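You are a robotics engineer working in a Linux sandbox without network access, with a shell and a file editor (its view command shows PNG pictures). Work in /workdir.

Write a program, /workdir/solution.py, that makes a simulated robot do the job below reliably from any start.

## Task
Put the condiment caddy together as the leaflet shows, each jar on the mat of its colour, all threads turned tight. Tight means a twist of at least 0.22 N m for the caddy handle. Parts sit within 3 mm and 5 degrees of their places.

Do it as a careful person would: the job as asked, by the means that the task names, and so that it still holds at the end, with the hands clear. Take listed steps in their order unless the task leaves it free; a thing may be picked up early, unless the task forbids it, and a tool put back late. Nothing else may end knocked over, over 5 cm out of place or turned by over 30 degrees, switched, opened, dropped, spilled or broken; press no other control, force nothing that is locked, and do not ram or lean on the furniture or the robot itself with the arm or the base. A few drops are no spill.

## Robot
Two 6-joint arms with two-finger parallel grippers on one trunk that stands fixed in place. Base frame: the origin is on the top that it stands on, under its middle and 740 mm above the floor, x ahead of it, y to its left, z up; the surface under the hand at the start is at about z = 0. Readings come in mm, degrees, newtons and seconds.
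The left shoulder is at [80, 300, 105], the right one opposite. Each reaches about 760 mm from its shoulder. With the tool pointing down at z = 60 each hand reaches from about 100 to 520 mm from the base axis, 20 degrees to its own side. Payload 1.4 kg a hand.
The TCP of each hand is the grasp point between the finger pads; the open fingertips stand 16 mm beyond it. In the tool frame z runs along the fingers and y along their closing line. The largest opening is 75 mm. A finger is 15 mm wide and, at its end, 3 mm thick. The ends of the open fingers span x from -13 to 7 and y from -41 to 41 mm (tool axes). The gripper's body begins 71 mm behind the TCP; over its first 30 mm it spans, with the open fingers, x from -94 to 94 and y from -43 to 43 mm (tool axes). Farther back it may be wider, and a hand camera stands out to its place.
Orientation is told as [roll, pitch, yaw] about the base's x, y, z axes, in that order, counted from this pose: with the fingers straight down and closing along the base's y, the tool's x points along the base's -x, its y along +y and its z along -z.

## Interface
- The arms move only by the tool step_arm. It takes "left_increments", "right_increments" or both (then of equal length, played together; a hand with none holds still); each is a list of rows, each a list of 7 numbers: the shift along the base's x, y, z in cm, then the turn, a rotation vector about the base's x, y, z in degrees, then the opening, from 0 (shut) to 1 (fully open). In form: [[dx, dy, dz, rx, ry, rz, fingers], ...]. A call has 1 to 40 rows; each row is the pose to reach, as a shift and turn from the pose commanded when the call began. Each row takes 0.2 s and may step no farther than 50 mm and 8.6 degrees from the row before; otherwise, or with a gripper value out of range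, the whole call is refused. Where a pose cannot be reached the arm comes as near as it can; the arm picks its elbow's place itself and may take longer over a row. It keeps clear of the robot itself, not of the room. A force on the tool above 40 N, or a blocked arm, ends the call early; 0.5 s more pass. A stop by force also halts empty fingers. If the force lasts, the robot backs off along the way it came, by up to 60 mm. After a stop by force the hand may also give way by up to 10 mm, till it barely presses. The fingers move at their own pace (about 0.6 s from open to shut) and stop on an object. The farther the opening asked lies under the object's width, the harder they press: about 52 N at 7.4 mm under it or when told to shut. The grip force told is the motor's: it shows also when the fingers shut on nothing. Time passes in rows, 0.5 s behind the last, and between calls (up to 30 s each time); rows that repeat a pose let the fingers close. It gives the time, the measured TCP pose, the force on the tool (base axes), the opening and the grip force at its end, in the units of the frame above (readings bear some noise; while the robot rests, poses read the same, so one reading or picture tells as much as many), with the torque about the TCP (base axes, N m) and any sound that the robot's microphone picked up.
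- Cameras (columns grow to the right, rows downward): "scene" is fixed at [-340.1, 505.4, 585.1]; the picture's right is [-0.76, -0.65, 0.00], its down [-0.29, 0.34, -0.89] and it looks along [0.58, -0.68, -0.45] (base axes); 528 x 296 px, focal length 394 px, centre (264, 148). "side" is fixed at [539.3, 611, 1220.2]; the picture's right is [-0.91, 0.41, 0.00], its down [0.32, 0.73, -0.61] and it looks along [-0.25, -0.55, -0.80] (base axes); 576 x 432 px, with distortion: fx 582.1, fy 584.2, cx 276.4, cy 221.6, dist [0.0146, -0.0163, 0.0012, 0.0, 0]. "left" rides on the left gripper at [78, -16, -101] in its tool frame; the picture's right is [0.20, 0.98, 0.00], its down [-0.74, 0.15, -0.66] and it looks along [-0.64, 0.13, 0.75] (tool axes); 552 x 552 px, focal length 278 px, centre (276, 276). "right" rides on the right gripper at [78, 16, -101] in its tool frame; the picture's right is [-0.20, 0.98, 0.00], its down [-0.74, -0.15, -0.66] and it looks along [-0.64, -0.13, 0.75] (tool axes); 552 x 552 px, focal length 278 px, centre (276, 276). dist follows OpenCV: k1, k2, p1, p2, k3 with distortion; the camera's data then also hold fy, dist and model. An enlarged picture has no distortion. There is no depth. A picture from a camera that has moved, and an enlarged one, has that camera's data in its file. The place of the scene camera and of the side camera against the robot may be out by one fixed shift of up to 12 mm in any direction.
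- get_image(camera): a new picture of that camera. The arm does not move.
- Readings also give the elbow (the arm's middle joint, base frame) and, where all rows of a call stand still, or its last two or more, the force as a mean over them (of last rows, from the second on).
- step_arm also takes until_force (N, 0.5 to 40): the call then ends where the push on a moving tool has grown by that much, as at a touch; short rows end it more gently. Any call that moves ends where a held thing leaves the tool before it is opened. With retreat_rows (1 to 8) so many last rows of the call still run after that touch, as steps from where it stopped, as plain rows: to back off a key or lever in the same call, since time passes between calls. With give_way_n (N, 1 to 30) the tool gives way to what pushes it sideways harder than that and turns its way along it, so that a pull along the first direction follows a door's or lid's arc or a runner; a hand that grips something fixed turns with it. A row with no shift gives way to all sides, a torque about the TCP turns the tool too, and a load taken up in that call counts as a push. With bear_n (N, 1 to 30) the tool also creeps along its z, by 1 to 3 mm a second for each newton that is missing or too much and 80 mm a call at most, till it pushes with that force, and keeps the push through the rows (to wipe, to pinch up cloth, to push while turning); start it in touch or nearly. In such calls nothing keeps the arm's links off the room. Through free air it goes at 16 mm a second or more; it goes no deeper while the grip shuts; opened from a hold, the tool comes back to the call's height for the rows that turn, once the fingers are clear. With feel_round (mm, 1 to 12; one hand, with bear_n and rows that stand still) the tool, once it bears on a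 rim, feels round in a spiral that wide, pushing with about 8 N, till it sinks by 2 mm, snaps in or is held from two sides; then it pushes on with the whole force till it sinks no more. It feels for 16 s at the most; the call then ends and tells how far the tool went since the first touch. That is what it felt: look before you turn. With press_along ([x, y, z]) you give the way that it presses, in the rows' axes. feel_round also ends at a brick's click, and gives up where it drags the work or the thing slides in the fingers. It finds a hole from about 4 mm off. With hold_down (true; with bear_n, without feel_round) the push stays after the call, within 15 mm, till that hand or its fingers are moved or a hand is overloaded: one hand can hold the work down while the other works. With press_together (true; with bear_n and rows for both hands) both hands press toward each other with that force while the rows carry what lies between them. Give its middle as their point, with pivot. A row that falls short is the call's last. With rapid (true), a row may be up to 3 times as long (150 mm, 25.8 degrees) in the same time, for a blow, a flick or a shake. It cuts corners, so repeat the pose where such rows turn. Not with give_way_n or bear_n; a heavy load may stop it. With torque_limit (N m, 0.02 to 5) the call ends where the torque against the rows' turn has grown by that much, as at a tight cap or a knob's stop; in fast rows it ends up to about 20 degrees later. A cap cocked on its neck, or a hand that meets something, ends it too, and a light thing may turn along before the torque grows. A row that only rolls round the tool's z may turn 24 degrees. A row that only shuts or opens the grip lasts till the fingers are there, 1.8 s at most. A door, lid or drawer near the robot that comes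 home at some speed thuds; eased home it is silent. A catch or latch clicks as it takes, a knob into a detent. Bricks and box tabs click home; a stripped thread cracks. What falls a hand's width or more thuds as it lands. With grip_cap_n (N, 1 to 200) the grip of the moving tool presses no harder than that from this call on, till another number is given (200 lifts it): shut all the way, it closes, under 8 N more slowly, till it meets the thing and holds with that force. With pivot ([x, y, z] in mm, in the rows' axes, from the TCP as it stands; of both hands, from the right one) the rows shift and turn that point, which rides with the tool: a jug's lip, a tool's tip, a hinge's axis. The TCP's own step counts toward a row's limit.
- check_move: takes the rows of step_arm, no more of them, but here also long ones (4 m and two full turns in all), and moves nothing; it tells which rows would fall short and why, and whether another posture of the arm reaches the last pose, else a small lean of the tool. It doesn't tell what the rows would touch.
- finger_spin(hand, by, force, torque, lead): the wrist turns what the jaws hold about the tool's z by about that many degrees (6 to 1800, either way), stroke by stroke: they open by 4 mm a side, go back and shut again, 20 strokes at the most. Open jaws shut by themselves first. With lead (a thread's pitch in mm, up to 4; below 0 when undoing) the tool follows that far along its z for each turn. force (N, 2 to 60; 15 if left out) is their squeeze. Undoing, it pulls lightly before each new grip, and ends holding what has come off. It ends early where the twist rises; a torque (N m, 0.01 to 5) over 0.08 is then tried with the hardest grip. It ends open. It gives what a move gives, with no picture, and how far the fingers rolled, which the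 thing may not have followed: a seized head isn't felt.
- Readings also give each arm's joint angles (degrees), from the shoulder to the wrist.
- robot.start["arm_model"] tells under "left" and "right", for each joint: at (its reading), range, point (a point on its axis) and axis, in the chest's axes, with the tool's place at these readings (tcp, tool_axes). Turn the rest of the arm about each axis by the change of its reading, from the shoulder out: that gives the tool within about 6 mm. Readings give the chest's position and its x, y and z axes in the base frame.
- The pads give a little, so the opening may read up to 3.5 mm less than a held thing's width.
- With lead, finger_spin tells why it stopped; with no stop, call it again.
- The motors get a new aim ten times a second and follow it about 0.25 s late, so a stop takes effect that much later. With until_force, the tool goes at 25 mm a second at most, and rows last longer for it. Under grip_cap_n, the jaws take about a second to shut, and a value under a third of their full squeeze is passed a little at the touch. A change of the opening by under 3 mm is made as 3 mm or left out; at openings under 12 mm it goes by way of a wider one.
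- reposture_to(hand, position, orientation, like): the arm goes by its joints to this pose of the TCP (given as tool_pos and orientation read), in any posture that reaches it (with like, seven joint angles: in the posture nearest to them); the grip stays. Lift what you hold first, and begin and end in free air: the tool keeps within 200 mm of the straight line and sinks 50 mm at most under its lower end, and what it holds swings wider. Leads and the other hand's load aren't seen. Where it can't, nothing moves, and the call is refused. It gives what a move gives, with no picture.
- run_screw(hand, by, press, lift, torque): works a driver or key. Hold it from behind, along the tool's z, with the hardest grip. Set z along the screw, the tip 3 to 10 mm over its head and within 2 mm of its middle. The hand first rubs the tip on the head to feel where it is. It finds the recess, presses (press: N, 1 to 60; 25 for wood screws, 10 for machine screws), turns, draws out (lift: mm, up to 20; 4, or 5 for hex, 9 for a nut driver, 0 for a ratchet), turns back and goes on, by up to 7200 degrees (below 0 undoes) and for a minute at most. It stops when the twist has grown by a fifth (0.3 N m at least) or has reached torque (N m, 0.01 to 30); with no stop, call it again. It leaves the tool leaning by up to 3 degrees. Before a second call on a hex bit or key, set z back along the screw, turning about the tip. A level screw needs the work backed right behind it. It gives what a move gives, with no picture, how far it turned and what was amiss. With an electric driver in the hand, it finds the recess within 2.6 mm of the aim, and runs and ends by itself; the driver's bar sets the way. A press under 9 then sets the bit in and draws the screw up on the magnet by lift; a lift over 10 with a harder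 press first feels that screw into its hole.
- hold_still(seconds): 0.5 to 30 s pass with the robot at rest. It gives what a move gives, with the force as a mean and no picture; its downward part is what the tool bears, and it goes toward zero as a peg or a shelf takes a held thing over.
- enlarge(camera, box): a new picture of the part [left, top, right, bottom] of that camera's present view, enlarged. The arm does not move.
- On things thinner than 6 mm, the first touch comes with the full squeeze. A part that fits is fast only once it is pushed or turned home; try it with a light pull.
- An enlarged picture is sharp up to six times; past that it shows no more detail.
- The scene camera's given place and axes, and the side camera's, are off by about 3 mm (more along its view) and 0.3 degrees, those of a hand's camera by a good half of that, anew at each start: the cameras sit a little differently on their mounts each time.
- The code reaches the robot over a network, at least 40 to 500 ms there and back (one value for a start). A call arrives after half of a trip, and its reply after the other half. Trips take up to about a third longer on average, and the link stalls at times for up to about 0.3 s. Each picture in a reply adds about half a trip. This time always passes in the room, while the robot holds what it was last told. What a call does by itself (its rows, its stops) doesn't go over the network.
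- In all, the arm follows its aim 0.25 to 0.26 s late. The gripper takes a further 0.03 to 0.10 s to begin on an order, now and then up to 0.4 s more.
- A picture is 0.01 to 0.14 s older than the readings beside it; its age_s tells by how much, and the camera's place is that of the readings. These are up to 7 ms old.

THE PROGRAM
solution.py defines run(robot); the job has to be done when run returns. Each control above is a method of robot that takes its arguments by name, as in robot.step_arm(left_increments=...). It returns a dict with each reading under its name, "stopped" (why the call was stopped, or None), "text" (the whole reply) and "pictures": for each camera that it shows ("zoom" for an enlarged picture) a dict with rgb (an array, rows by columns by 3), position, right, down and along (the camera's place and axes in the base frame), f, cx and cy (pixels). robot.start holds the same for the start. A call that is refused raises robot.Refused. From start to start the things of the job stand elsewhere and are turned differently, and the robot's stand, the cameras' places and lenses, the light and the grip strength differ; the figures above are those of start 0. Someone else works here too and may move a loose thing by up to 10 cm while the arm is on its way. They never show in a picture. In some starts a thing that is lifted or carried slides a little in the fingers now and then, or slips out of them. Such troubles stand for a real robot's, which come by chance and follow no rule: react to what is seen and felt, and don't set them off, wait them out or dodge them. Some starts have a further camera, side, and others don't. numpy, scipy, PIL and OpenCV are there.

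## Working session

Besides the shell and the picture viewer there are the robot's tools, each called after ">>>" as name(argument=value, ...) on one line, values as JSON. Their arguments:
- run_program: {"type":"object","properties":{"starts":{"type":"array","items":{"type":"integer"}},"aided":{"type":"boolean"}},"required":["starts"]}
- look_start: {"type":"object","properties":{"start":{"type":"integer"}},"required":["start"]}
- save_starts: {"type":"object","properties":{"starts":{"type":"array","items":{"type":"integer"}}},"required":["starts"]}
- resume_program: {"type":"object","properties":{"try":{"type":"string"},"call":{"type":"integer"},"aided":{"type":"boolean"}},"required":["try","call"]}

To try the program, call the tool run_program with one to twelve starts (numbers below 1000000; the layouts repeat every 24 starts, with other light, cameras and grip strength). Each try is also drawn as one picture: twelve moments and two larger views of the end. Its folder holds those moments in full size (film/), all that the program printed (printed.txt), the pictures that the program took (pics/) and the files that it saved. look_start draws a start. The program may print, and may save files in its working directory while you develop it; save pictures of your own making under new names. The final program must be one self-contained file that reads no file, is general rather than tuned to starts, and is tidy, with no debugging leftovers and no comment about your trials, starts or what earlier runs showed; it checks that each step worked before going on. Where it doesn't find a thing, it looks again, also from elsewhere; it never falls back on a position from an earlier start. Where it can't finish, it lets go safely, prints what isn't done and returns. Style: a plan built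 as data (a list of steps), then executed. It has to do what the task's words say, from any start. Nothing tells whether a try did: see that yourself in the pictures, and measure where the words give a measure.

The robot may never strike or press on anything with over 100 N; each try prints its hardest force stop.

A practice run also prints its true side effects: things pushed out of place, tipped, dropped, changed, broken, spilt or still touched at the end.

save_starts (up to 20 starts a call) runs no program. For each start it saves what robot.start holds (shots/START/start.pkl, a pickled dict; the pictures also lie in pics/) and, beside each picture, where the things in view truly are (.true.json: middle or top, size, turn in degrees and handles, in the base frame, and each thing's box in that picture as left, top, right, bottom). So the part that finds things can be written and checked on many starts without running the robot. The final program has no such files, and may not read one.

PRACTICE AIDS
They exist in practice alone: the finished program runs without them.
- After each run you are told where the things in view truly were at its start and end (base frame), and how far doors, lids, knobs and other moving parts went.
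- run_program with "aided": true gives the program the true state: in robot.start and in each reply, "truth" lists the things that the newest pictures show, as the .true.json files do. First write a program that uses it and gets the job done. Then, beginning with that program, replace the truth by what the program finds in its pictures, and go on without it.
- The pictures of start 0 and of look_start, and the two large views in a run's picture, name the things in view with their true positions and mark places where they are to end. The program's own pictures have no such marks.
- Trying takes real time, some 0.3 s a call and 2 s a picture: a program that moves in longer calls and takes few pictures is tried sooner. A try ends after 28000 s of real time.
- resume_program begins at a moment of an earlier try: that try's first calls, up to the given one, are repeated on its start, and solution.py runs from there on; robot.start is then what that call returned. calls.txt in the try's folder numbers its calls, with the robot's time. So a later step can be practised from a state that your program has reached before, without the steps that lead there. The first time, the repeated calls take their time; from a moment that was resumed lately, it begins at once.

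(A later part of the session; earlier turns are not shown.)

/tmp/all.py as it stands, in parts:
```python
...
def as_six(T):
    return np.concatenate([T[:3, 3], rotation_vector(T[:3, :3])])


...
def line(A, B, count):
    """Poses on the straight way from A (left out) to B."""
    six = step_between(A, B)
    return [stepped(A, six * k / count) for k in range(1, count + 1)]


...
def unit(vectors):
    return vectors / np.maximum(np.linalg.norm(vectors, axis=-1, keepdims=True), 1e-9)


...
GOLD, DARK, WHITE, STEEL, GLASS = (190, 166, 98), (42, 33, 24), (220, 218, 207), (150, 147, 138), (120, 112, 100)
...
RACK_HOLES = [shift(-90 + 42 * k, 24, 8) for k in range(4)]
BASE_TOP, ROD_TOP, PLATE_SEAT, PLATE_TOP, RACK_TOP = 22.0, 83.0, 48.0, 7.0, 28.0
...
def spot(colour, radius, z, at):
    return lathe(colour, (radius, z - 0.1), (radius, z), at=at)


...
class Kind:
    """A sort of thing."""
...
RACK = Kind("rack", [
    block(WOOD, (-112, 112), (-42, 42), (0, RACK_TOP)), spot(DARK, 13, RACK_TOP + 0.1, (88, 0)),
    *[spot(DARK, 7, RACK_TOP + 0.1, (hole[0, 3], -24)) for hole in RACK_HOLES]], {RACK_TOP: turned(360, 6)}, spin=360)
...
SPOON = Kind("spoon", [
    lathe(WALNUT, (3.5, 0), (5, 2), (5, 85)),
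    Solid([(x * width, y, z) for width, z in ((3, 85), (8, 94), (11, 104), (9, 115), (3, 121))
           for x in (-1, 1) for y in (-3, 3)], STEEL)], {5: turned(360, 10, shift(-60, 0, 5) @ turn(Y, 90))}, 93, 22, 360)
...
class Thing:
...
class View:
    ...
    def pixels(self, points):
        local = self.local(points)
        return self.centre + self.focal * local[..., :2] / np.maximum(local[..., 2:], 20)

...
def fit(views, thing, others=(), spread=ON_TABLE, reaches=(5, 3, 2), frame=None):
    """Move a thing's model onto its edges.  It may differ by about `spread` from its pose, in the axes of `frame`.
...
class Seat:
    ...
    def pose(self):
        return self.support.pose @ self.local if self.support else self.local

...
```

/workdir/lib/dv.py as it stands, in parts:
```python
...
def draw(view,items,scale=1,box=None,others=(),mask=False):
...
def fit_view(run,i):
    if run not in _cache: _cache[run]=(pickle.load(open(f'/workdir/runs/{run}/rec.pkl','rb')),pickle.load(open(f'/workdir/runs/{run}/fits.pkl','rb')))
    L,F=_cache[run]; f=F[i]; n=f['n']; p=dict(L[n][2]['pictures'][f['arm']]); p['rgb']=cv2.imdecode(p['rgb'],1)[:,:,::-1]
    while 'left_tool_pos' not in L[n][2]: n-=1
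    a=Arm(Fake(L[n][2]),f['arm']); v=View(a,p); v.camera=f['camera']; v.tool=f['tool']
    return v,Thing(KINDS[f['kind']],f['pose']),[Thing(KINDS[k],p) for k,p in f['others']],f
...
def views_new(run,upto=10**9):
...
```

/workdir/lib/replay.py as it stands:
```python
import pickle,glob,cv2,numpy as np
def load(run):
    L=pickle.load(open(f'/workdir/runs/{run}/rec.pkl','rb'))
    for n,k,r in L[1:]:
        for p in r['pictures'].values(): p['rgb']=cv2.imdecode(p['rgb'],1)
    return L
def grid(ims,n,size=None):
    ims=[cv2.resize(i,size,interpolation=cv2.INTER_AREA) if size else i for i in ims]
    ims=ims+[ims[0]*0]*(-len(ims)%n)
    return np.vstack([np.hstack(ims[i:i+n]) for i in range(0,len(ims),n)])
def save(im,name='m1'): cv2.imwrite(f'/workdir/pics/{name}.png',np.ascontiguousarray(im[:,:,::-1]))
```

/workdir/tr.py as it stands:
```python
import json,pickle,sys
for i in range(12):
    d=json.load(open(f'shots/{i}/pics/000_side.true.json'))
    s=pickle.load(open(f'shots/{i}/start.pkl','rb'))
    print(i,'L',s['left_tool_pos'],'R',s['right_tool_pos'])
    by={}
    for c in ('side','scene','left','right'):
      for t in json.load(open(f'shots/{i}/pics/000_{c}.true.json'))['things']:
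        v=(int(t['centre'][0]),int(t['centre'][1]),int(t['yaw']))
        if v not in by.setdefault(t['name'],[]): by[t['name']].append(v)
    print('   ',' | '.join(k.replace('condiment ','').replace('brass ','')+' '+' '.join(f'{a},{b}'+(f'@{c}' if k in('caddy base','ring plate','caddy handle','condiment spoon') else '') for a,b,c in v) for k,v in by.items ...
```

View /workdir/pics/m1.png

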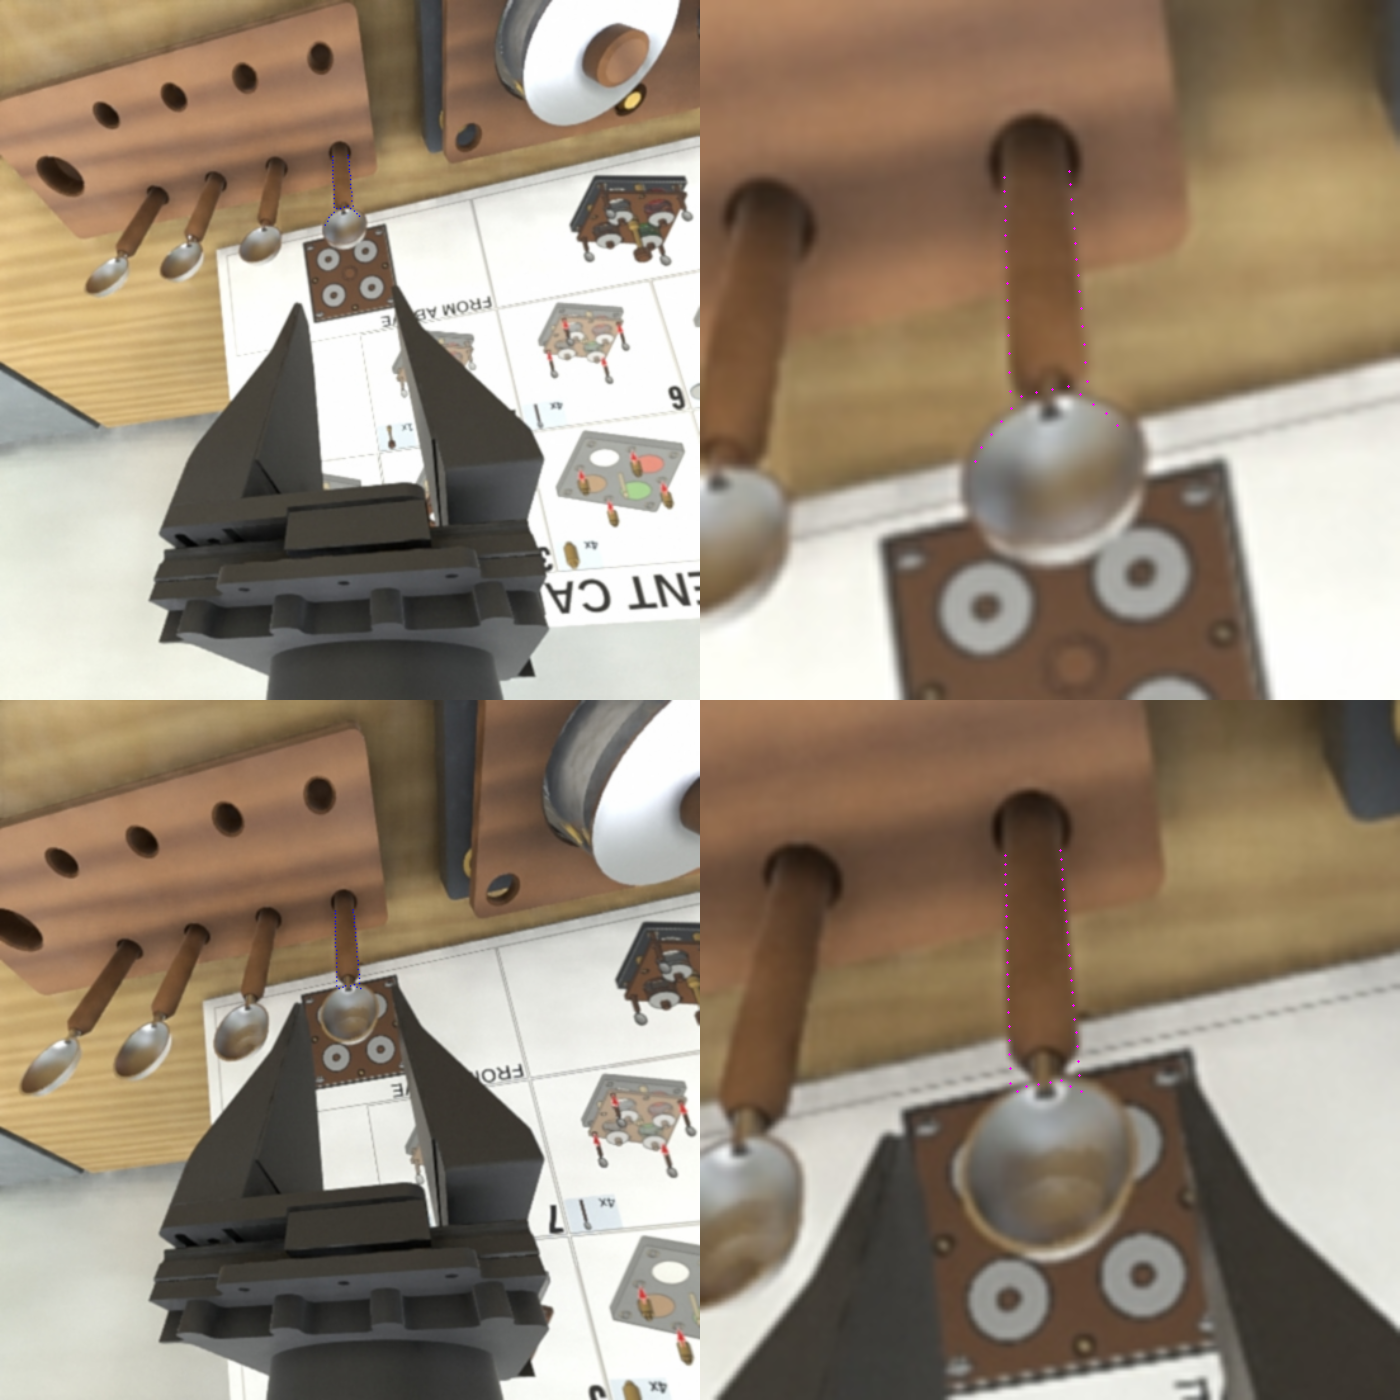

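```bash
cd /workdir && cat lib/dims.py lib/meas.py; cat > /tmp/a.py <<'E'
import sys; sys.path.insert(0,'/workdir/lib')
from dv import *
arms,V,L=views_new('014_start0')
tr=L[0][2]['truth']
for t in tr: print(t['name'],t['centre'],t.get('size'),t['yaw'],t['tilt'])
for n in sorted(L)[-8:]:
    for t in L[n][2].get('truth') or []:
        if 'spoon' in t['name'] or 'rack' in t['name']: print(n,{k:v for k,v in t.items() if k!='box'})
E
timeout 100 python3 /tmp/a.py | head -50; python3 tr.py | grep -i -E "spoon|rack|start" | head -70
```

```text
import sys; sys.path.insert(0,'/workdir/lib')
from dv import *
def cost(kinds,data):
    tot=0; qs=[]
    for v,t,o,f in data:
        k=kinds(t.kind); th=Thing(k,t.pose)
        r=fit([v],th,o,IN_HAND*[1,1,1,1,.3,1] if f['held'] else ON_TABLE*[1,1,.7,1,1,1],(3,2),v.tool if f['held'] else None)
        ol=v.outline(Thing(k,r.pose),o); e,c=v.edges(ol,r.pose,2); m,_=edge_misses(v,ol,e,r.pose,np.eye(4))
        d=step_between(t.pose,r.pose)
        tot+=np.mean(c*np.exp(-m*m/1.0))-0.01*(d[2]**2 if not f['held'] else 0); qs.append(r.quality)
    return tot/len(data),qs
def optimise(make,p,data,steps=(1,.5,.25)):
    p=dict(p); best,qs=cost(make(**p),data); print('start %.3f'%best,np.round(qs,2)*100)
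    for st in steps:
        for k in p:
            for sg in (1,-1):
                moved=False
                while True:
                    q=dict(p); q[k]+=sg*st; c,qq=cost(make(**q),data)
                    if c>best+1e-3: p,best,qs,moved=q,c,qq,True
                    else: break
                if moved: break
        print('%.3f'%best,p,np.round(qs,2)*100,flush=True)
    return p
def data_of(run,ids,dz=0):
    D=[fit_view(run,i) for i in ids]
    for v,t,o,f in D:
        v.camera=raised(v.camera,dz); v.tool=raised(v.tool,dz)
        for x in o:
            if x.kind is not BASE and x.pose[2,3]>5: x.pose=raised(x.pose,dz)
        if f['held'] or t.pose[2,3]>5: t.pose=raised(t.pose,dz)
        else: t.pose=t.pose.copy(); t.pose[2,3]=0
    return D
from vis0 import *
import pickle
def truecam(l):
    h=l['hand']; p=np.array(l['r'][h+'_tool_pos']); Rt=from_rpy(l['r'][h+'_orientation']); q=ik(h,p,Rt)
    c0,Rc=cam_of(l['pic']); Rc=orth(Rc)
    if h=='left': return c0,Rc
    p2,R2=fk(h,q+[0.07,0,-0.2,0.95,0.19,0.55])
    return p2+R2@(Rt.T@(c0-p)+[-.9,.47,-.28])-[-1.68,-.13,3.21], R2@rot([.09,-.06,0],1)@Rt.T@Rc
def plane(l,O,u,v,ur,vr,s,grid=5,cam=None):
    c,R=cam or truecam(l); us,vs=np.meshgrid(np.arange(ur[0],ur[1],1/s),np.arange(vr[1],vr[0],-1/s))
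    uv=proj(np.array(O)+us[...,None]*u+vs[...,None]*v,c,R,l['pic']).astype(np.float32)-0.5
    im=cv2.remap(l['pic']['rgb'],uv[...,0],uv[...,1],cv2.INTER_CUBIC)[:,:,::-1].copy(); g=im.copy()
    for a in range(int(np.ceil(ur[0]/grid))*grid,ur[1],grid):
        x=int(round((a-ur[0])*s)); cv2.line(g,(x,0),(x,9999),(255,0,0),1)
        if a%(2*grid)==0: cv2.putText(im,str(a),(x+2,12),0,0.4,(0,0,255),1)
    for a in range(int(np.ceil(vr[0]/grid))*grid,vr[1],grid):
        y=int(round((vr[1]-a)*s)); cv2.line(g,(0,y),(9999,y),(255,0,0),1)
        if a%(2*grid)==0: cv2.putText(im,str(a),(0,y-2),0,0.4,(0,0,255),1)
    return cv2.addWeighted(im,0.75,g,0.25,0)
def side(l,xy,ur,vr,s,**k):
    c,R=truecam(l); d=np.array([*xy,0])-c; d[2]=0; d/=np.linalg.norm(d)
    print('elev',np.degrees(np.arctan2(c[2]-np.mean(vr),np.hypot(*(c[:2]-xy)))).round(1))
    return plane(l,[*xy,0],np.cross(d,Z),Z,ur,vr,s,**k)
def row(ims):
    h=max(i.shape[0] for i in ims); return np.hstack([np.pad(i,((0,h-i.shape[0]),(0,4),(0,0))) for i in ims])
caddy base [318.0, -266.0, 42.0] [200.0, 200.0, 83.0] 1.0 0
ring plate [491.0, 63.0, 12.0] [188.0, 188.0, 23.0] -71.0 0
brass pillar [187.0, -257.0, 22.0] [18.0, 18.0, 44.0] -134.0 0
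condiment spoon [404.0, -420.0, 69.0] [22.0, 10.0, 121.0] -90.0 0
chilli flake jar [110.0, -533.0, 35.0] [52.0, 52.0, 70.0] 102.0 0
jar lid [369.0, -741.0, 15.0] [53.0, 53.0, 30.0] 48.0 0
brass pillar [241.0, -418.0, 22.0] [18.0, 18.0, 44.0] 95.0 0
condiment spoon [404.0, -462.0, 69.0] [22.0, 10.0, 121.0] -90.0 0
sugar jar [168.0, 82.0, 35.0] [52.0, 52.0, 70.0] -160.0 0
jar lid [207.0, 249.0, 15.0] [53.0, 53.0, 30.0] 147.0 0
brass pillar [313.0, -404.0, 22.0] [18.0, 18.0, 44.0] -60.0 0
condiment spoon [404.0, -504.0, 69.0] [22.0, 10.0, 121.0] -90.0 0
fish sauce jar [257.0, -71.0, 35.0] [52.0, 52.0, 70.0] -120.0 0
jar lid [269.0, 87.0, 15.0] [53.0, 53.0, 30.0] -106.0 0
brass pillar [381.0, -667.0, 22.0] [18.0, 18.0, 44.0] 85.0 0
condiment spoon [404.0, -546.0, 69.0] [22.0, 10.0, 121.0] -90.0 0
321 {'name': 'condiment spoon', 'centre': [404.0, -420.0, 69.0], 'size': [22.0, 10.0, 121.0], 'yaw': -90.0, 'tilt': 0, 'foot_top_z': [8.0, 129.0]}
321 {'name': 'condiment spoon', 'centre': [404.0, -462.0, 69.0], 'size': [22.0, 10.0, 121.0], 'yaw': -90.0, 'tilt': 0, 'foot_top_z': [8.0, 129.0]}
321 {'name': 'condiment spoon', 'centre': [404.0, -504.0, 69.0], 'size': [22.0, 10.0, 121.0], 'yaw': -90.0, 'tilt': 0, 'foot_top_z': [8.0, 129.0]}
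321 {'name': 'condiment spoon', 'centre': [404.0, -546.0, 69.0], 'size': [22.0, 10.0, 121.0], 'yaw': -90.0, 'tilt': 0, 'foot_top_z': [8.0, 129.0]}
322 {'name': 'condiment spoon', 'centre': [404.0, -420.0, 69.0], 'size': [22.0, 10.0, 121.0], 'yaw': -90.0, 'tilt': 0, 'foot_top_z': [8.0, 129.0]}
322 {'name': 'condiment spoon', 'centre': [404.0, -462.0, 69.0], 'size': [22.0, 10.0, 121.0], 'yaw': -90.0, 'tilt': 0, 'foot_top_z': [8.0, 129.0]}
322 {'name': 'condiment spoon', 'centre': [404.0, -504.0, 69.0], 'size': [22.0, 10.0, 121.0], 'yaw': -90.0, 'tilt': 0, 'foot_top_z': [8.0, 129.0]}
322 {'name': 'condiment spoon', 'centre': [404.0, -546.0, 69.0], 'size': [22.0, 10.0, 121.0], 'yaw': -90.0, 'tilt': 0, 'foot_top_z': [8.0, 129.0]}
323 {'name': 'condiment spoon', 'centre': [404.0, -420.0, 69.0], 'size': [22.0, 10.0, 121.0], 'yaw': -90.0, 'tilt': 0, 'foot_top_z': [8.0, 129.0]}
323 {'name': 'condiment spoon', 'centre': [404.0, -462.0, 69.0], 'size': [22.0, 10.0, 121.0], 'yaw': -90.0, 'tilt': 0, 'foot_top_z': [8.0, 129.0]}
323 {'name': 'condiment spoon', 'centre': [404.0, -504.0, 69.0], 'size': [22.0, 10.0, 121.0], 'yaw': -90.0, 'tilt': 0, 'foot_top_z': [8.0, 129.0]}
323 {'name': 'condiment spoon', 'centre': [404.0, -546.0, 69.0], 'size': [22.0, 10.0, 121.0], 'yaw': -90.0, 'tilt': 0, 'foot_top_z': [8.0, 129.0]}
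324 {'name': 'condiment spoon', 'centre': [404.0, -420.0, 69.0], 'size': [22.0, 10.0, 121.0], 'yaw': -90.0, 'tilt': 0, 'foot_top_z': [8.0, 129.0]}
324 {'name': 'condiment spoon', 'centre': [404.0, -462.0, 69.0], 'size': [22.0, 10.0, 121.0], 'yaw': -90.0, 'tilt': 0, 'foot_top_z': [8.0, 129.0]}
324 {'name': 'condiment spoon', 'centre': [404.0, -504.0, 69.0], 'size': [22.0, 10.0, 121.0], 'yaw': -90.0, 'tilt': 0, 'foot_top_z': [8.0, 129.0]}
324 {'name': 'condiment spoon', 'centre': [404.0, -546.0, 69.0], 'size': [22.0, 10.0, 121.0], 'yaw': -90.0, 'tilt': 0, 'foot_top_z': [8.0, 129.0]}
325 {'name': 'condiment spoon', 'centre': [404.0, -420.0, 69.0], 'size': [22.0, 10.0, 121.0], 'yaw': -90.0, 'tilt': 0, 'foot_top_z': [8.0, 129.0]}
325 {'name': 'condiment spoon', 'centre': [404.0, -462.0, 69.0], 'size': [22.0, 10.0, 121.0], 'yaw': -90.0, 'tilt': 0, 'foot_top_z': [8.0, 129.0]}
325 {'name': 'condiment spoon', 'centre': [404.0, -504.0, 69.0], 'size': [22.0, 10.0, 121.0], 'yaw': -90.0, 'tilt': 0, 'foot_top_z': [8.0, 129.0]}
325 {'name': 'condiment spoon', 'centre': [404.0, -546.0, 69.0], 'size': [22.0, 10.0, 121.0], 'yaw': -90.0, 'tilt': 0, 'foot_top_z': [8.0, 129.0]}
326 {'name': 'condiment spoon', 'centre': [404.0, -420.0, 69.0], 'size': [22.0, 10.0, 121.0], 'yaw': -90.0, 'tilt': 0, 'foot_top_z': [8.0, 129.0]}
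326 {'name': 'condiment spoon', 'centre': [404.0, -462.0, 69.0], 'size': [22.0, 10.0, 121.0], 'yaw': -90.0, 'tilt': 0, 'foot_top_z': [8.0, 129.0]}
326 {'name': 'condiment spoon', 'centre': [404.0, -504.0, 69.0], 'size': [22.0, 10.0, 121.0], 'yaw': -90.0, 'tilt': 0, 'foot_top_z': [8.0, 129.0]}
326 {'name': 'condiment spoon', 'centre': [404.0, -546.0, 69.0], 'size': [22.0, 10.0, 121.0], 'yaw': -90.0, 'tilt': 0, 'foot_top_z': [8.0, 129.0]}
327 {'name': 'condiment spoon', 'centre': [398.0, -420.0, 69.0], 'size': [22.0, 10.0, 121.0], 'yaw': -87.0, 'tilt': 7, 'foot_top_z': [8.0, 130.0]}
327 {'name': 'condiment spoon', 'centre': [404.0, -462.0, 69.0], 'size': [22.0, 10.0, 121.0], 'yaw': -90.0, 'tilt': 0, 'foot_top_z': [8.0, 129.0]}
327 {'name': 'condiment spoon', 'centre': [404.0, -504.0, 69.0], 'size': [22.0, 10.0, 121.0], 'yaw': -90.0, 'tilt': 0, 'foot_top_z': [8.0, 129.0]}
327 {'name': 'condiment spoon', 'centre': [404.0, -546.0, 69.0], 'size': [22.0, 10.0, 121.0], 'yaw': -90.0, 'tilt': 0, 'foot_top_z': [8.0, 129.0]}
328 {'name': 'condiment spoon', 'centre': [398.0, -420.0, 69.0], 'size': [22.0, 10.0, 121.0], 'yaw': -87.0, 'tilt': 7, 'foot_top_z': [8.0, 130.0]}
328 {'name': 'condiment spoon', 'centre': [404.0, -462.0, 69.0], 'size': [22.0, 10.0, 121.0], 'yaw': -90.0, 'tilt': 0, 'foot_top_z': [8.0, 129.0]}
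328 {'name': 'condiment spoon', 'centre': [404.0, -504.0, 69.0], 'size': [22.0, 10.0, 121.0], 'yaw': -90.0, 'tilt': 0, 'foot_top_z': [8.0, 129.0]}
328 {'name': 'condiment spoon', 'centre': [404.0, -546.0, 69.0], 'size': [22.0, 10.0, 121.0], 'yaw': -90.0, 'tilt': 0, 'foot_top_z': [8.0, 129.0]}
    caddy base 318,-266@1 | ring plate 491,63@-71 | pillar 187,-257 241,-418 313,-404 381,-667 | spoon 404,-420@-90 404,-462@-90 404,-504@-90 404,-546@-90 | chilli flake jar 110,-533 | jar lid 369,-741 207,249 269,87 | sugar jar 168,82 | fish sauce jar 257,-71
    caddy base 370,-55@76 | ring plate 393,389@3 | pillar 242,-227 165,-255 321,-474 463,-244 | spoon 404,-220@-90 404,-262@-90 404,-304@-90 404,-346@-90 | chilli flake jar 485,-423 | jar lid 115,-140 128,126 420,143 | sugar jar 286,178 | fish sauce jar 122,21
    caddy base 315,155@-90 | ring plate 509,486@37 | pillar 344,289 453,-179 451,34 226,-331 | spoon 404,-20@-90 404,-62@-90 404,-104@-90 404,-146@-90 | chilli flake jar 185,-89 | jar lid 347,-273 305,423 140,575 | sugar jar 262,3 | fish sauce jar 210,396
    caddy base 221,4@79 | ring plate 483,298@-124 | pillar 366,-30 462,-11 448,-398 306,-451 | spoon 404,-220@-90 404,-262@-90 404,-304@-90 404,-346@-90 | chilli flake jar 431,-85 | jar lid 393,-494 393,80 235,405 | sugar jar 294,313 | fish sauce jar 179,227
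    caddy base 339,-117@-84 | ring plate 461,188@18 | pillar 488,-460 364,-583 464,-514 186,-217 | spoon 407,-324@-93 405,-366@-93 402,-408@-93 400,-450@-93 | chilli flake jar 232,-304 | jar lid 294,-577 167,179 292,265 | sugar jar 230,78 | fish sauce jar 238,402
    caddy base 301,-276@-87 | ring plate 449,111@82 | pillar 469,-688 337,-476 306,-550 178,-620 | spoon 406,-437@-71 420,-477@-71 434,-516@-71 448,-556@-71 | chilli flake jar 203,-761 | jar lid 369,-740 134,218 228,7 | sugar jar 355,-100 | fish sauce jar 114,38
    caddy base 330,273@-82 | ring plate 528,576@145 | pillar 265,33 338,-239 170,-182 440,-162 | spoon 440,67@-90 440,25@-90 440,-17@-90 440,-59@-90 | chilli flake jar 74,96 | jar lid 237,-296 281,440 139,455 | sugar jar 344,537 | fish sauce jar 224,670
    caddy base 294,-223@-85 | ring plate 503,41@83 | pillar 419,-674 193,-411 451,-495 264,-663 | spoon 404,-420@-90 404,-462@-90 404,-504@-90 404,-546@-90 | chilli flake jar 184,-624 | jar lid 489,-594 346,178 112,-95 | sugar jar 455,-199 | fish sauce jar 338,8
    caddy base 315,-115@-2 | ring plate 315,133@73 | pillar 488,-251 302,-418 224,-465 492,-495 | spoon 396,-265@-87 399,-307@-87 401,-349@-87 403,-391@-87 | chilli flake jar 234,-269 | jar lid 186,-631 307,402 224,327 | sugar jar 106,3 | fish sauce jar 48,117
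    caddy base 234,221@1 | ring plate 522,470@177 | pillar 313,-45 246,62 206,-201 467,-26 | spoon 404,-20@-90 404,-62@-90 404,-104@-90 404,-146@-90 | chilli flake jar 315,45 | jar lid 107,-163 270,531 84,565 | sugar jar 464,164 | fish sauce jar 321,419
    caddy base 342,-190@-86 | ring plate 443,170@-163 | pillar 253,-659 447,-461 322,-532 342,-641 | spoon 404,-420@-90 404,-462@-90 404,-504@-90 404,-546@-90 | chilli flake jar 238,-561 | jar lid 499,-673 144,210 160,-40 | sugar jar 150,45 | fish sauce jar 76,-115
    caddy base 249,-273@84 | ring plate 414,120@-92 | pillar 164,-414 407,-353 285,-644 449,-644 | spoon 379,-453@-84 384,-494@-84 388,-536@-84 392,-578@-84 | chilli flake jar 467,-508 | jar lid 460,-414 146,84 236,-60 | sugar jar 436,-143 | fish sauce jar 177,194
```

```bash
cd /workdir && cat >> lib/dv.py <<'E'
def rectified(view,pose,ur=(-20,20),vr=(0,130),s=6,facing=True,step=5):
    """the plane through a thing's axis"""
    up=pose[:3,2]; u=pose[:3,0]
    if facing: u=unit(np.cross(pose[:3,3]-view.camera[:3,3],up))
    us,vs=np.meshgrid(np.arange(ur[0],ur[1],1/s),np.arange(vr[1],vr[0],-1/s))
    im=np.clip(cv2.remap(view.rgb,(view.pixels(pose[:3,3]+us[...,None]*u+vs[...,None]*up)-0.5).astype(np.float32),None,cv2.INTER_CUBIC),0,255).astype(np.uint8); g=im.copy()
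    for a in range(int(np.ceil(ur[0]/step))*step,ur[1],step):
        x=int(round((a-ur[0])*s)); cv2.line(g,(x,0),(x,9999),(0,0,255),1)
    for a in range(int(np.ceil(vr[0]/step))*step,vr[1],step):
        y=int(round((vr[1]-a)*s)); cv2.line(g,(0,y),(9999,y),(0,0,255),1)
        if a%(2*step)==0: cv2.putText(im,str(a),(0,y-2),0,0.4,(255,0,0),1)
    return cv2.addWeighted(im,0.8,g,0.2,0)
E
cat > /tmp/a.py <<'E'
import sys; sys.path.insert(0,'/workdir/lib')
from dv import *
R2=Kind('rack',[RACK.solids[0],RACK.solids[1],*[spot(DARK,7,RACK_TOP+.1,(h[0,3],y)) for h in RACK_HOLES for y in (-24,24)]],{},spin=360)
ims=[];top=[]
for i in (117,118):
    v,t,o,f=fit_view('014_start0',i)
    rack=[x for x in o if x.kind is RACK][0]; print(as_six(rack.pose))
    sp=[Thing(SPOON,rack.pose@h) for h in RACK_HOLES]
    r=fit([v],Thing(R2,rack.pose),sp+[x for x in o if x.kind not in (RACK,SPOON)],np.array([20,20,5,.3,.3,5])); print(r.quality,as_six(r.pose),(r.pose@RACK_HOLES[0])[:3,3])
    top.append(draw(v,[Thing(R2,r.pose)],2,(0,0,400,260),sp))
    for h in RACK_HOLES[:3]: ims.append(rectified(v,r.pose@h,(-19,19),(60,130),7,False))
save(np.vstack([np.hstack(top)[:,:1596],np.hstack(ims)]))
E
timeout 100 python3 /tmp/a.py
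```

```text
[ 379.2 -510.3    0.4   -0.1    0.1  -90.1]
0.9416908025741577 [ 378.5 -510.9    1.5   -0.1    0.2  -90.4] [ 403.1 -421.     9.5]
[ 379.2 -510.3    0.4   -0.1    0.1  -90.1]
0.9104495644569397 [ 379.3 -509.1    1.5   -0.1    0.2  -90.1] [ 403.5 -419.2    9.5]
```

View /workdir/pics/m1.png

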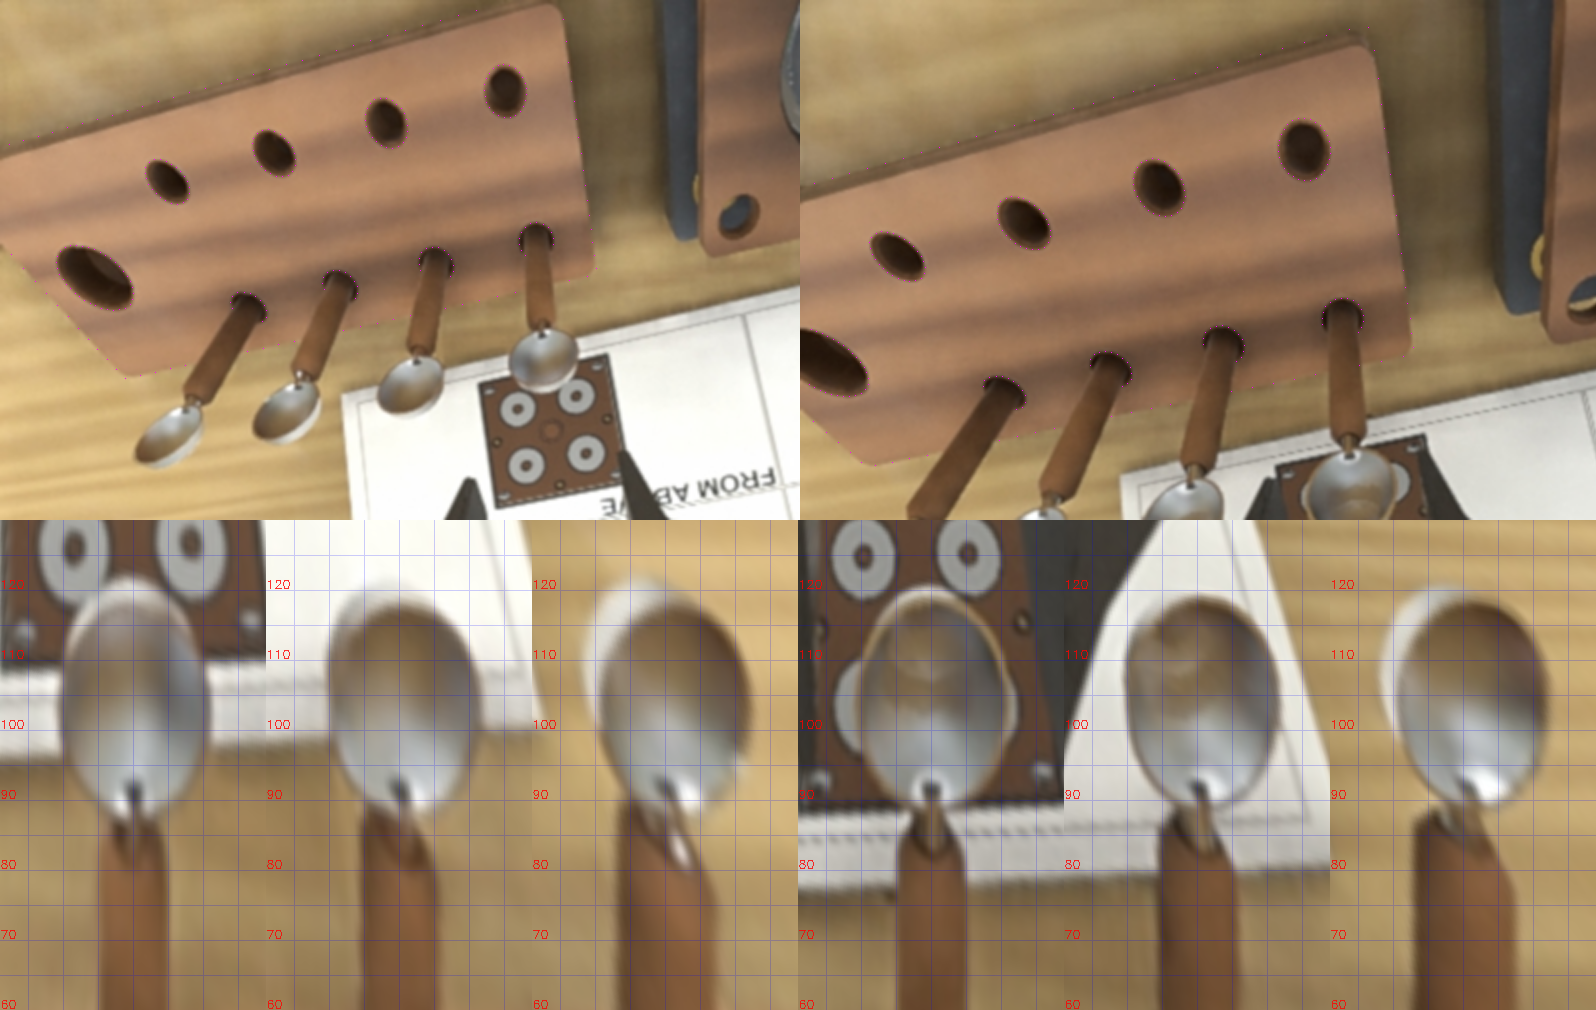

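```bash
cd /workdir && grep -n "ring plate" runs/014_start3/log.txt | head -3; awk '/SNAP ring plate/,0' runs/014_start3/log.txt | cut -c1-200 | head -42; echo; awk '/SNAP ring plate/,/SNAP green/' runs/014_start0/log.txt | cut -c1-200 | head -42
```

```text
8:[85]     ring plate [482.  300.1  -3.6] 57 1 err [-0.9  2.1 -4.6] tilt 0 yaw 1
125:[157] SNAP ring plate t=379
126:[157] CARRY ring plate l 1.5 [482. 300.] [421.  -3.   9.  -0.] [336.  -9.  10.  -0.] 
[157] SNAP ring plate t=379
[157] CARRY ring plate l 1.5 [482. 300.] [421.  -3.   9.  -0.] [336.  -9.  10.  -0.] 
[158]     l 16 rows  at [481.9 299.4  80.4] miss [ 1.2 -0.8 -1.  -0.2 -0.4  0.2] F [ 4.3 -0.3  0.8] T [9. 8. 2.] w35.6 
[159]   fit#36 ring plate  q0.84 moved [-0.1 -2.1  0.   0.3  0.1 -0.3] at [481.9 298.   -3.6] err [-1.1  0.  -4.7] tilt 0 yaw 0
[160]     l 4 rows  at [478.6 296.9  52.1] miss [-2.  -1.1  0.8  0.1 -0.  -0.1] F [ 1.6 -0.5  0.4] T [2. 2. 1.] w35.6 
[161]     l 8 rows  at [481.6 298.4  25.7] miss [ 1.   0.5  2.4  0.2 -0.1 -0.1] F [-0.3  0.1 -0.4] T [-3.  1.  0.] w35.6 
[162]   fit#37 ring plate  q0.84 moved [-0.2 -0.8 -0.6  0.2  0.2  0. ] at [481.7 297.3  -4.2] err [-1.3 -0.8 -5.5] tilt 0 yaw 1
[163]     l 2 rows  at [479.3 297.2  20.9] miss [-1.2  0.  -1.8 -0.2  0.2 -0.1] F [-0.4 -0.9  0.3] T [ 1.  1. -3.] w35.6 
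[164]     l 2 rows  at [479.5 297.4  20.9] miss [ 0.2  0.2 -0.  -0.  -0.1  0. ] F [2.7 0.8 0.9] T [ 4.  6. -7.] w22.3 
[165]     l 6 rows  at [477.1 297.5  42.2] miss [-2.3  0.1 -6.6  0.   1.3 -0. ] F [ 0.1  0.9 -2.9] T [ 2. -3.  0.] w22.0 
[166]   fit#38 ring plate held q0.14 moved [ 0.  -0.4  0.2 -0.   0.7  0.3] at [478.4 297.1  17.3] err [-1.5 -1.  -6.1] tilt 1 yaw -7
[167]     l 28 rows  at [220.2   6.9 135.2] miss [ 0.4  0.5  2.7 -0.4 -0.   0.1] F [ 1.  -2.4  0.3] T [2. 2. 5.] w22.0 
[168]   fit#39 ring plate held q0.20 moved [-0.2  0.   0.1 -0.6 -0.9  3.7] at [220.9   4.  110.3] err [ 1.9  1.1 -0.9] tilt 1 yaw -4
[168]   fit#40 base  q0.86 moved [ 1.4  0.8 -0.2  0.  -0.   0.1] at [221.6   4.1   0.4] err [ 0.7  0.2 -0.7] tilt 0 yaw 1
[169]     l 6 rows  at [221.6   6.8 117.9] miss [ 0.4 -0.3  1.6 -0.3 -0.2 -0.1] F [-1.8  1.1 -2.4] T [0. 2. 4.] w22.0 
[170]   fit#41 ring plate held q0.14 moved [ 0.2 -0.1  0.1 -0.8  0.6  1.7] at [222.    4.1  92.9] err [ 1.1  1.1 -0.8] tilt 1 yaw -5
[170]   fit#42 base  q0.79 moved [ 0.2  0.2 -0.2  0.   0.   0.1] at [221.8   4.3   0.2] err [ 0.9  0.4 -0.9] tilt 0 yaw 1
[171]     l 4 rows  at [222.7   7.  110.9] miss [ 1.3 -0.3 -0.3 -0.   0.  -0.1] F [ 0.2 -0.3 -0.7] T [ 2. -1.  0.] w22.0 
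[172]     l 2 rows  at [221.4   7.  109. ] miss [-0.  -0.3 -2.1  0.2  0.1  0.2] F [ 0.3 -1.  -0.9] T [-2.  2. -4.] w22.0 
[173]     l 4 rows  at [220.8   7.5  98.2] miss [-0.6  0.1 -0.9  0.1  0.   0.2] F [-0.2 -0.4 -1.1] T [ 0.  2. -3.] w22.0 
[174]     l 8 rows  at [220.9   8.2  86.4] miss [-0.5  0.9 16.2 -0.7 -0.2  0. ] F [ 0.2 -2.4  9.4] T [14.  6.  2.] w22.0 
[175]     l 4 rows  at [221.2   8.2  86.7] miss [-0.2  0.9 -7.6 -0.3  0.  -0.2] F [-1.2  2.7  0.9] T [-3.  1.  4.] w22.0 
[176]   fit#43 ring plate held q0.18 moved [-1.9  0.2 -0.   0.5 -2.1  1.6] at [222.    6.4  57.6] err [-0.1  1.6 -6.4] tilt 1 yaw -5
[176]   fit#44 base  q0.71 moved [-0.9 -0.1 -0.2  0.2  0.  -0.2] at [220.9   4.2   0. ] err [-0.   0.3 -1. ] tilt 0 yaw 0
[177]     l 3 rows  at [220.5   7.3  87.3] miss [-0.   0.3 -1.8  0.4  0.2 -0.1] F [-1.1  1.7 -1.4] T [-2.  4.  1.] w22.0 
[178]     l 5 rows  at [220.3   6.6  81.6] miss [-0.2 -0.3  7.4 -0.4 -0.4 -0.1] F [ 0.9 -2.2  7.6] T [24. 14. -2.] w22.0 
[179]     l 4 rows  at [220.6   7.2  82.2] miss [ 0.9 -2.2 -7.3 -0.3 -0.3 -0.3] F [-0.5  2.2 -1.9] T [-4. -1.  1.] w22.0 
[180]   fit#45 ring plate held q0.17 moved [ 0.8  0.1 -0.  -0.6  1.6  3.1] at [221.4   4.5  57.6] err [ 0.5  0.4 -1.4] tilt 0 yaw -4
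[180]   fit#46 base  q0.80 moved [-0.   0.2  0.   0.1 -0.1  0. ] at [220.9   4.4   0. ] err [-0.   0.4 -0.8] tilt 0 yaw 1
[181]     l 3 rows  at [219.6   7.8  83.7] miss [ 0.  -1.7 -0.9 -0.   0.   0.1] F [ 0.  -2.7 -0.6] T [ 0.  5. -4.] w22.0 
[182]     l 2 rows  at [220.5   8.4  83.3] miss [ 0.9 -1.  -1.3 -0.1  0.2  0.2] F [-0.8 -1.2 -0.6] T [ 2. -2. -3.] w22.0 
[183]     l 2 rows  at [220.    8.2  83.3] miss [ 0.5 -1.2 -1.2 -0.1  0.2  0.1] F [-0.3 -1.3 -1.5] T [-6.  1.  0.] w22.0 
[184]     l 2 rows  at [219.8   8.2  83.5] miss [ 0.3 -1.2 -1.  -0.1  0.2  0. ] F [ 1.4 -2.2 -1.5] T [-3.  2.  1.] w22.0 
[185]     l 2 rows  at [218.9   8.1  83.5] miss [-0.6 -1.4 -1.   0.1  0.  -0.1] F [-0.7  0.5 -2.1] T [-11.   0.  -4.] w22.0 
[186]     l 5 rows  at [220.2   8.4  81.8] miss [ 0.6 -1.  12.3 -0.9 -0.6 -0.1] F [ 0.8 -2.4  5.9] T [20. 14.  3.] w22.0 
[187]     l 4 rows  at [219.8   7.4  82.4] miss [-1.4  2.6 -7.4  0.1 -0.   0.4] F [-1.3  1.3 -1.1] T [-4. -4.  5.] w22.0 
[188]   fit#47 ring plate held q0.17 moved [ 0.3 -0.1 -0.  -0.3  0.8  3.3] at [220.3   5.   57.6] err [-1.6 -0.1 -1.1] tilt 0 yaw -4
[188]   fit#48 base  q0.76 moved [-1.2 -0.5 -0.1 -0.   0.  -0.2] at [219.8   3.9  -0. ] err [-1.2 -0.  -0.9] tilt 0 yaw 0
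[189]     l 3 rows  at [220.1   6.6  83.2] miss [-0.   2.3 -1.5  0.7  0.2  0.1] F [-0.3  1.6 -1. ] T [-15.  -2.   4.] w22.0 
[190]     l 2 rows  at [220.3   6.3  83.7] miss [ 0.2  2.1 -1.   0.7  0.3 -0.1] F [-0.1  0.8 -2.2] T [-3. -3.  5.] w22.0 
[191]     l 2 rows  at [219.5   5.   83.8] miss [-0.6  0.7 -0.9  0.5  0.1 -0.2] F [ 0.8 -0.9 -0.9] T [-2.  0.  5.] w22.0 
[192]     l 2 rows  at [219.7   5.2  83.6] miss [-0.4  0.9 -1.1  0.4 -0.  -0.2] F [ 1.1 -1.3 -0.3] T [ 0. -1. -2.] w22.0 

[152] SNAP ring plate t=296
[152] CARRY ring plate r 4.7 [492.  64.] [561.  -7.  30.   0.] [256.   9.  30.   0.] 
[153]     r 14 rows  at [490.4  62.8  84. ] miss [ 1.8  0.8 -1.3  0.1 -0.   0.2] F [7.7 6.9 3. ] T [-5.  6. -2.] w36.0 
[154]   fit#36 ring plate  q0.89 moved [-0.6 -0.9  2.6 -0.1  0.1  0.1] at [491.4  63.6   2.6] err [0.4 0.5 1.8] tilt 0 yaw -0
[155]     r 4 rows  at [487.   60.5  57.6] miss [-1.1 -0.7 -0.4 -0.1  0.2 -0. ] F [2.2 1.9 0.3] T [-3.  4.  0.] w36.0 
[156]     r 8 rows  at [487.   61.2  31.2] miss [-1.1  0.1  1.3  0.1  0.1  0. ] F [ 0.5 -0.4 -0.2] T [1. 2. 2.] w36.0 
[157]   fit#37 ring plate  q0.82 moved [-0.2 -0.6 -0.3  0.  -0.  -0.1] at [491.3  62.9   2.3] err [ 0.3 -0.1  1.5] tilt 0 yaw -1
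[158]     r 2 rows  at [488.1  61.   31.2] miss [ 1.1 -0.2 -0.  -0.  -0.3 -0.1] F [2.6 0.7 1.2] T [-4.  6.  6.] w22.2 
[159]     r 6 rows  at [484.3  57.6  52.6] miss [-3.7 -3.4 -6.6 -0.7  0.9  0. ] F [-2.1 -1.2 -1.7] T [1. 1. 2.] w21.8 
[160]   fit#38 ring plate held q0.39 moved [ 2.2  0.4  1.9  0.3  2.1 -1.5] at [487.5  60.4  25.3] err [0.7 0.5 2.3] tilt 1 yaw 5
[161]     r 24 rows  at [ 309.7 -267.5  136.1] miss [-2.5  1.3  2.7  0.3  0.6 -0. ] F [ 0.1  1.  -1.2] T [-2.  7.  1.] w21.2 
[162]   fit#39 ring plate held q0.47 moved [-0.6  0.1 -7.7 -0.   0.2 -3.3] at [ 314.3 -265.7  101.5] err [ 0.3 -0.7  1.1] tilt 1 yaw 3
[162]   fit#40 base  q0.87 moved [-0.1  0.2  0.4  0.  -0.  -0.2] at [ 317.5 -266.5   -0.1] err [-0.5 -0.5 -0.6] tilt 0 yaw -0
[163]     r 4 rows  at [ 312.9 -267.7  126.3] miss [ 0.3  0.8  0.8 -0.2 -0.4 -0.3] F [-0.4  0.2 -0.5] T [-4.  8. -6.] w21.2 
[164]   fit#41 ring plate held q0.67 moved [-0.9  0.5 -0.6 -0.1 -0.9 -1.7] at [ 317.6 -265.8   91.2] err [ 0.5  0.2 -0.3] tilt 2 yaw 1
[164]   fit#42 base  q0.96 moved [-0.3  0.2 -0.2  0.   0.   0.2] at [ 317.1 -266.4   -0.3] err [-0.9 -0.4 -0.9] tilt 0 yaw -0
[165]     r 3 rows  at [ 312.7 -268.2  117.9] miss [-0.6  0.3 -3.   0.3  0.3  0.2] F [-2.6 -0.1 -4.5] T [-1. -5.  0.] w21.2 
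[166]     r 4 rows  at [ 314.  -267.6  110.3] miss [0.7 0.8 1.4 0.1 0.1 0.4] F [-1.5 -1.2 -3.8] T [ 3. -6.  4.] w21.2 
[167]     r 9 rows  at [ 313.8 -268.2   84.2] miss [ 0.5  0.3  4.3  0.1 -0.4 -0.2] F [-0.1 -1.5  3.2] T [ 8. 13. 14.] w21.2 
[167] SNAP put t=320
[168]     r 2 rows  at [ 313.7 -268.2   84.3] miss [-0.1  0.   0.1  0.1  0.   0.1] F [0.2 0.4 0.4] T [ 1. -3. -2.] w36.2 
[169]     r 6 rows  at [ 317.  -267.4  141.9] miss [ 3.3  0.8 -2.4  0.1 -1.1 -0.1] F [-0.6 -0.4 -1.1] T [ 1. -5.  5.] w36.2 
[170]   fit#43 ring plate  q0.87 moved [ 0.2  0.8  1.2  0.2  0.1 -0.7] at [ 317.4 -265.6   48.9] err [-0.6  0.4  0.1] tilt 0 yaw 0
[170]   fit#44 ring plate  q0.86 moved [-0.  -0.   0.1  0.   0.   0. ] at [ 317.3 -265.6   49. ] err [-0.7  0.3  0.1] tilt 0 yaw 0
[170] SNAP green jar t=324
```

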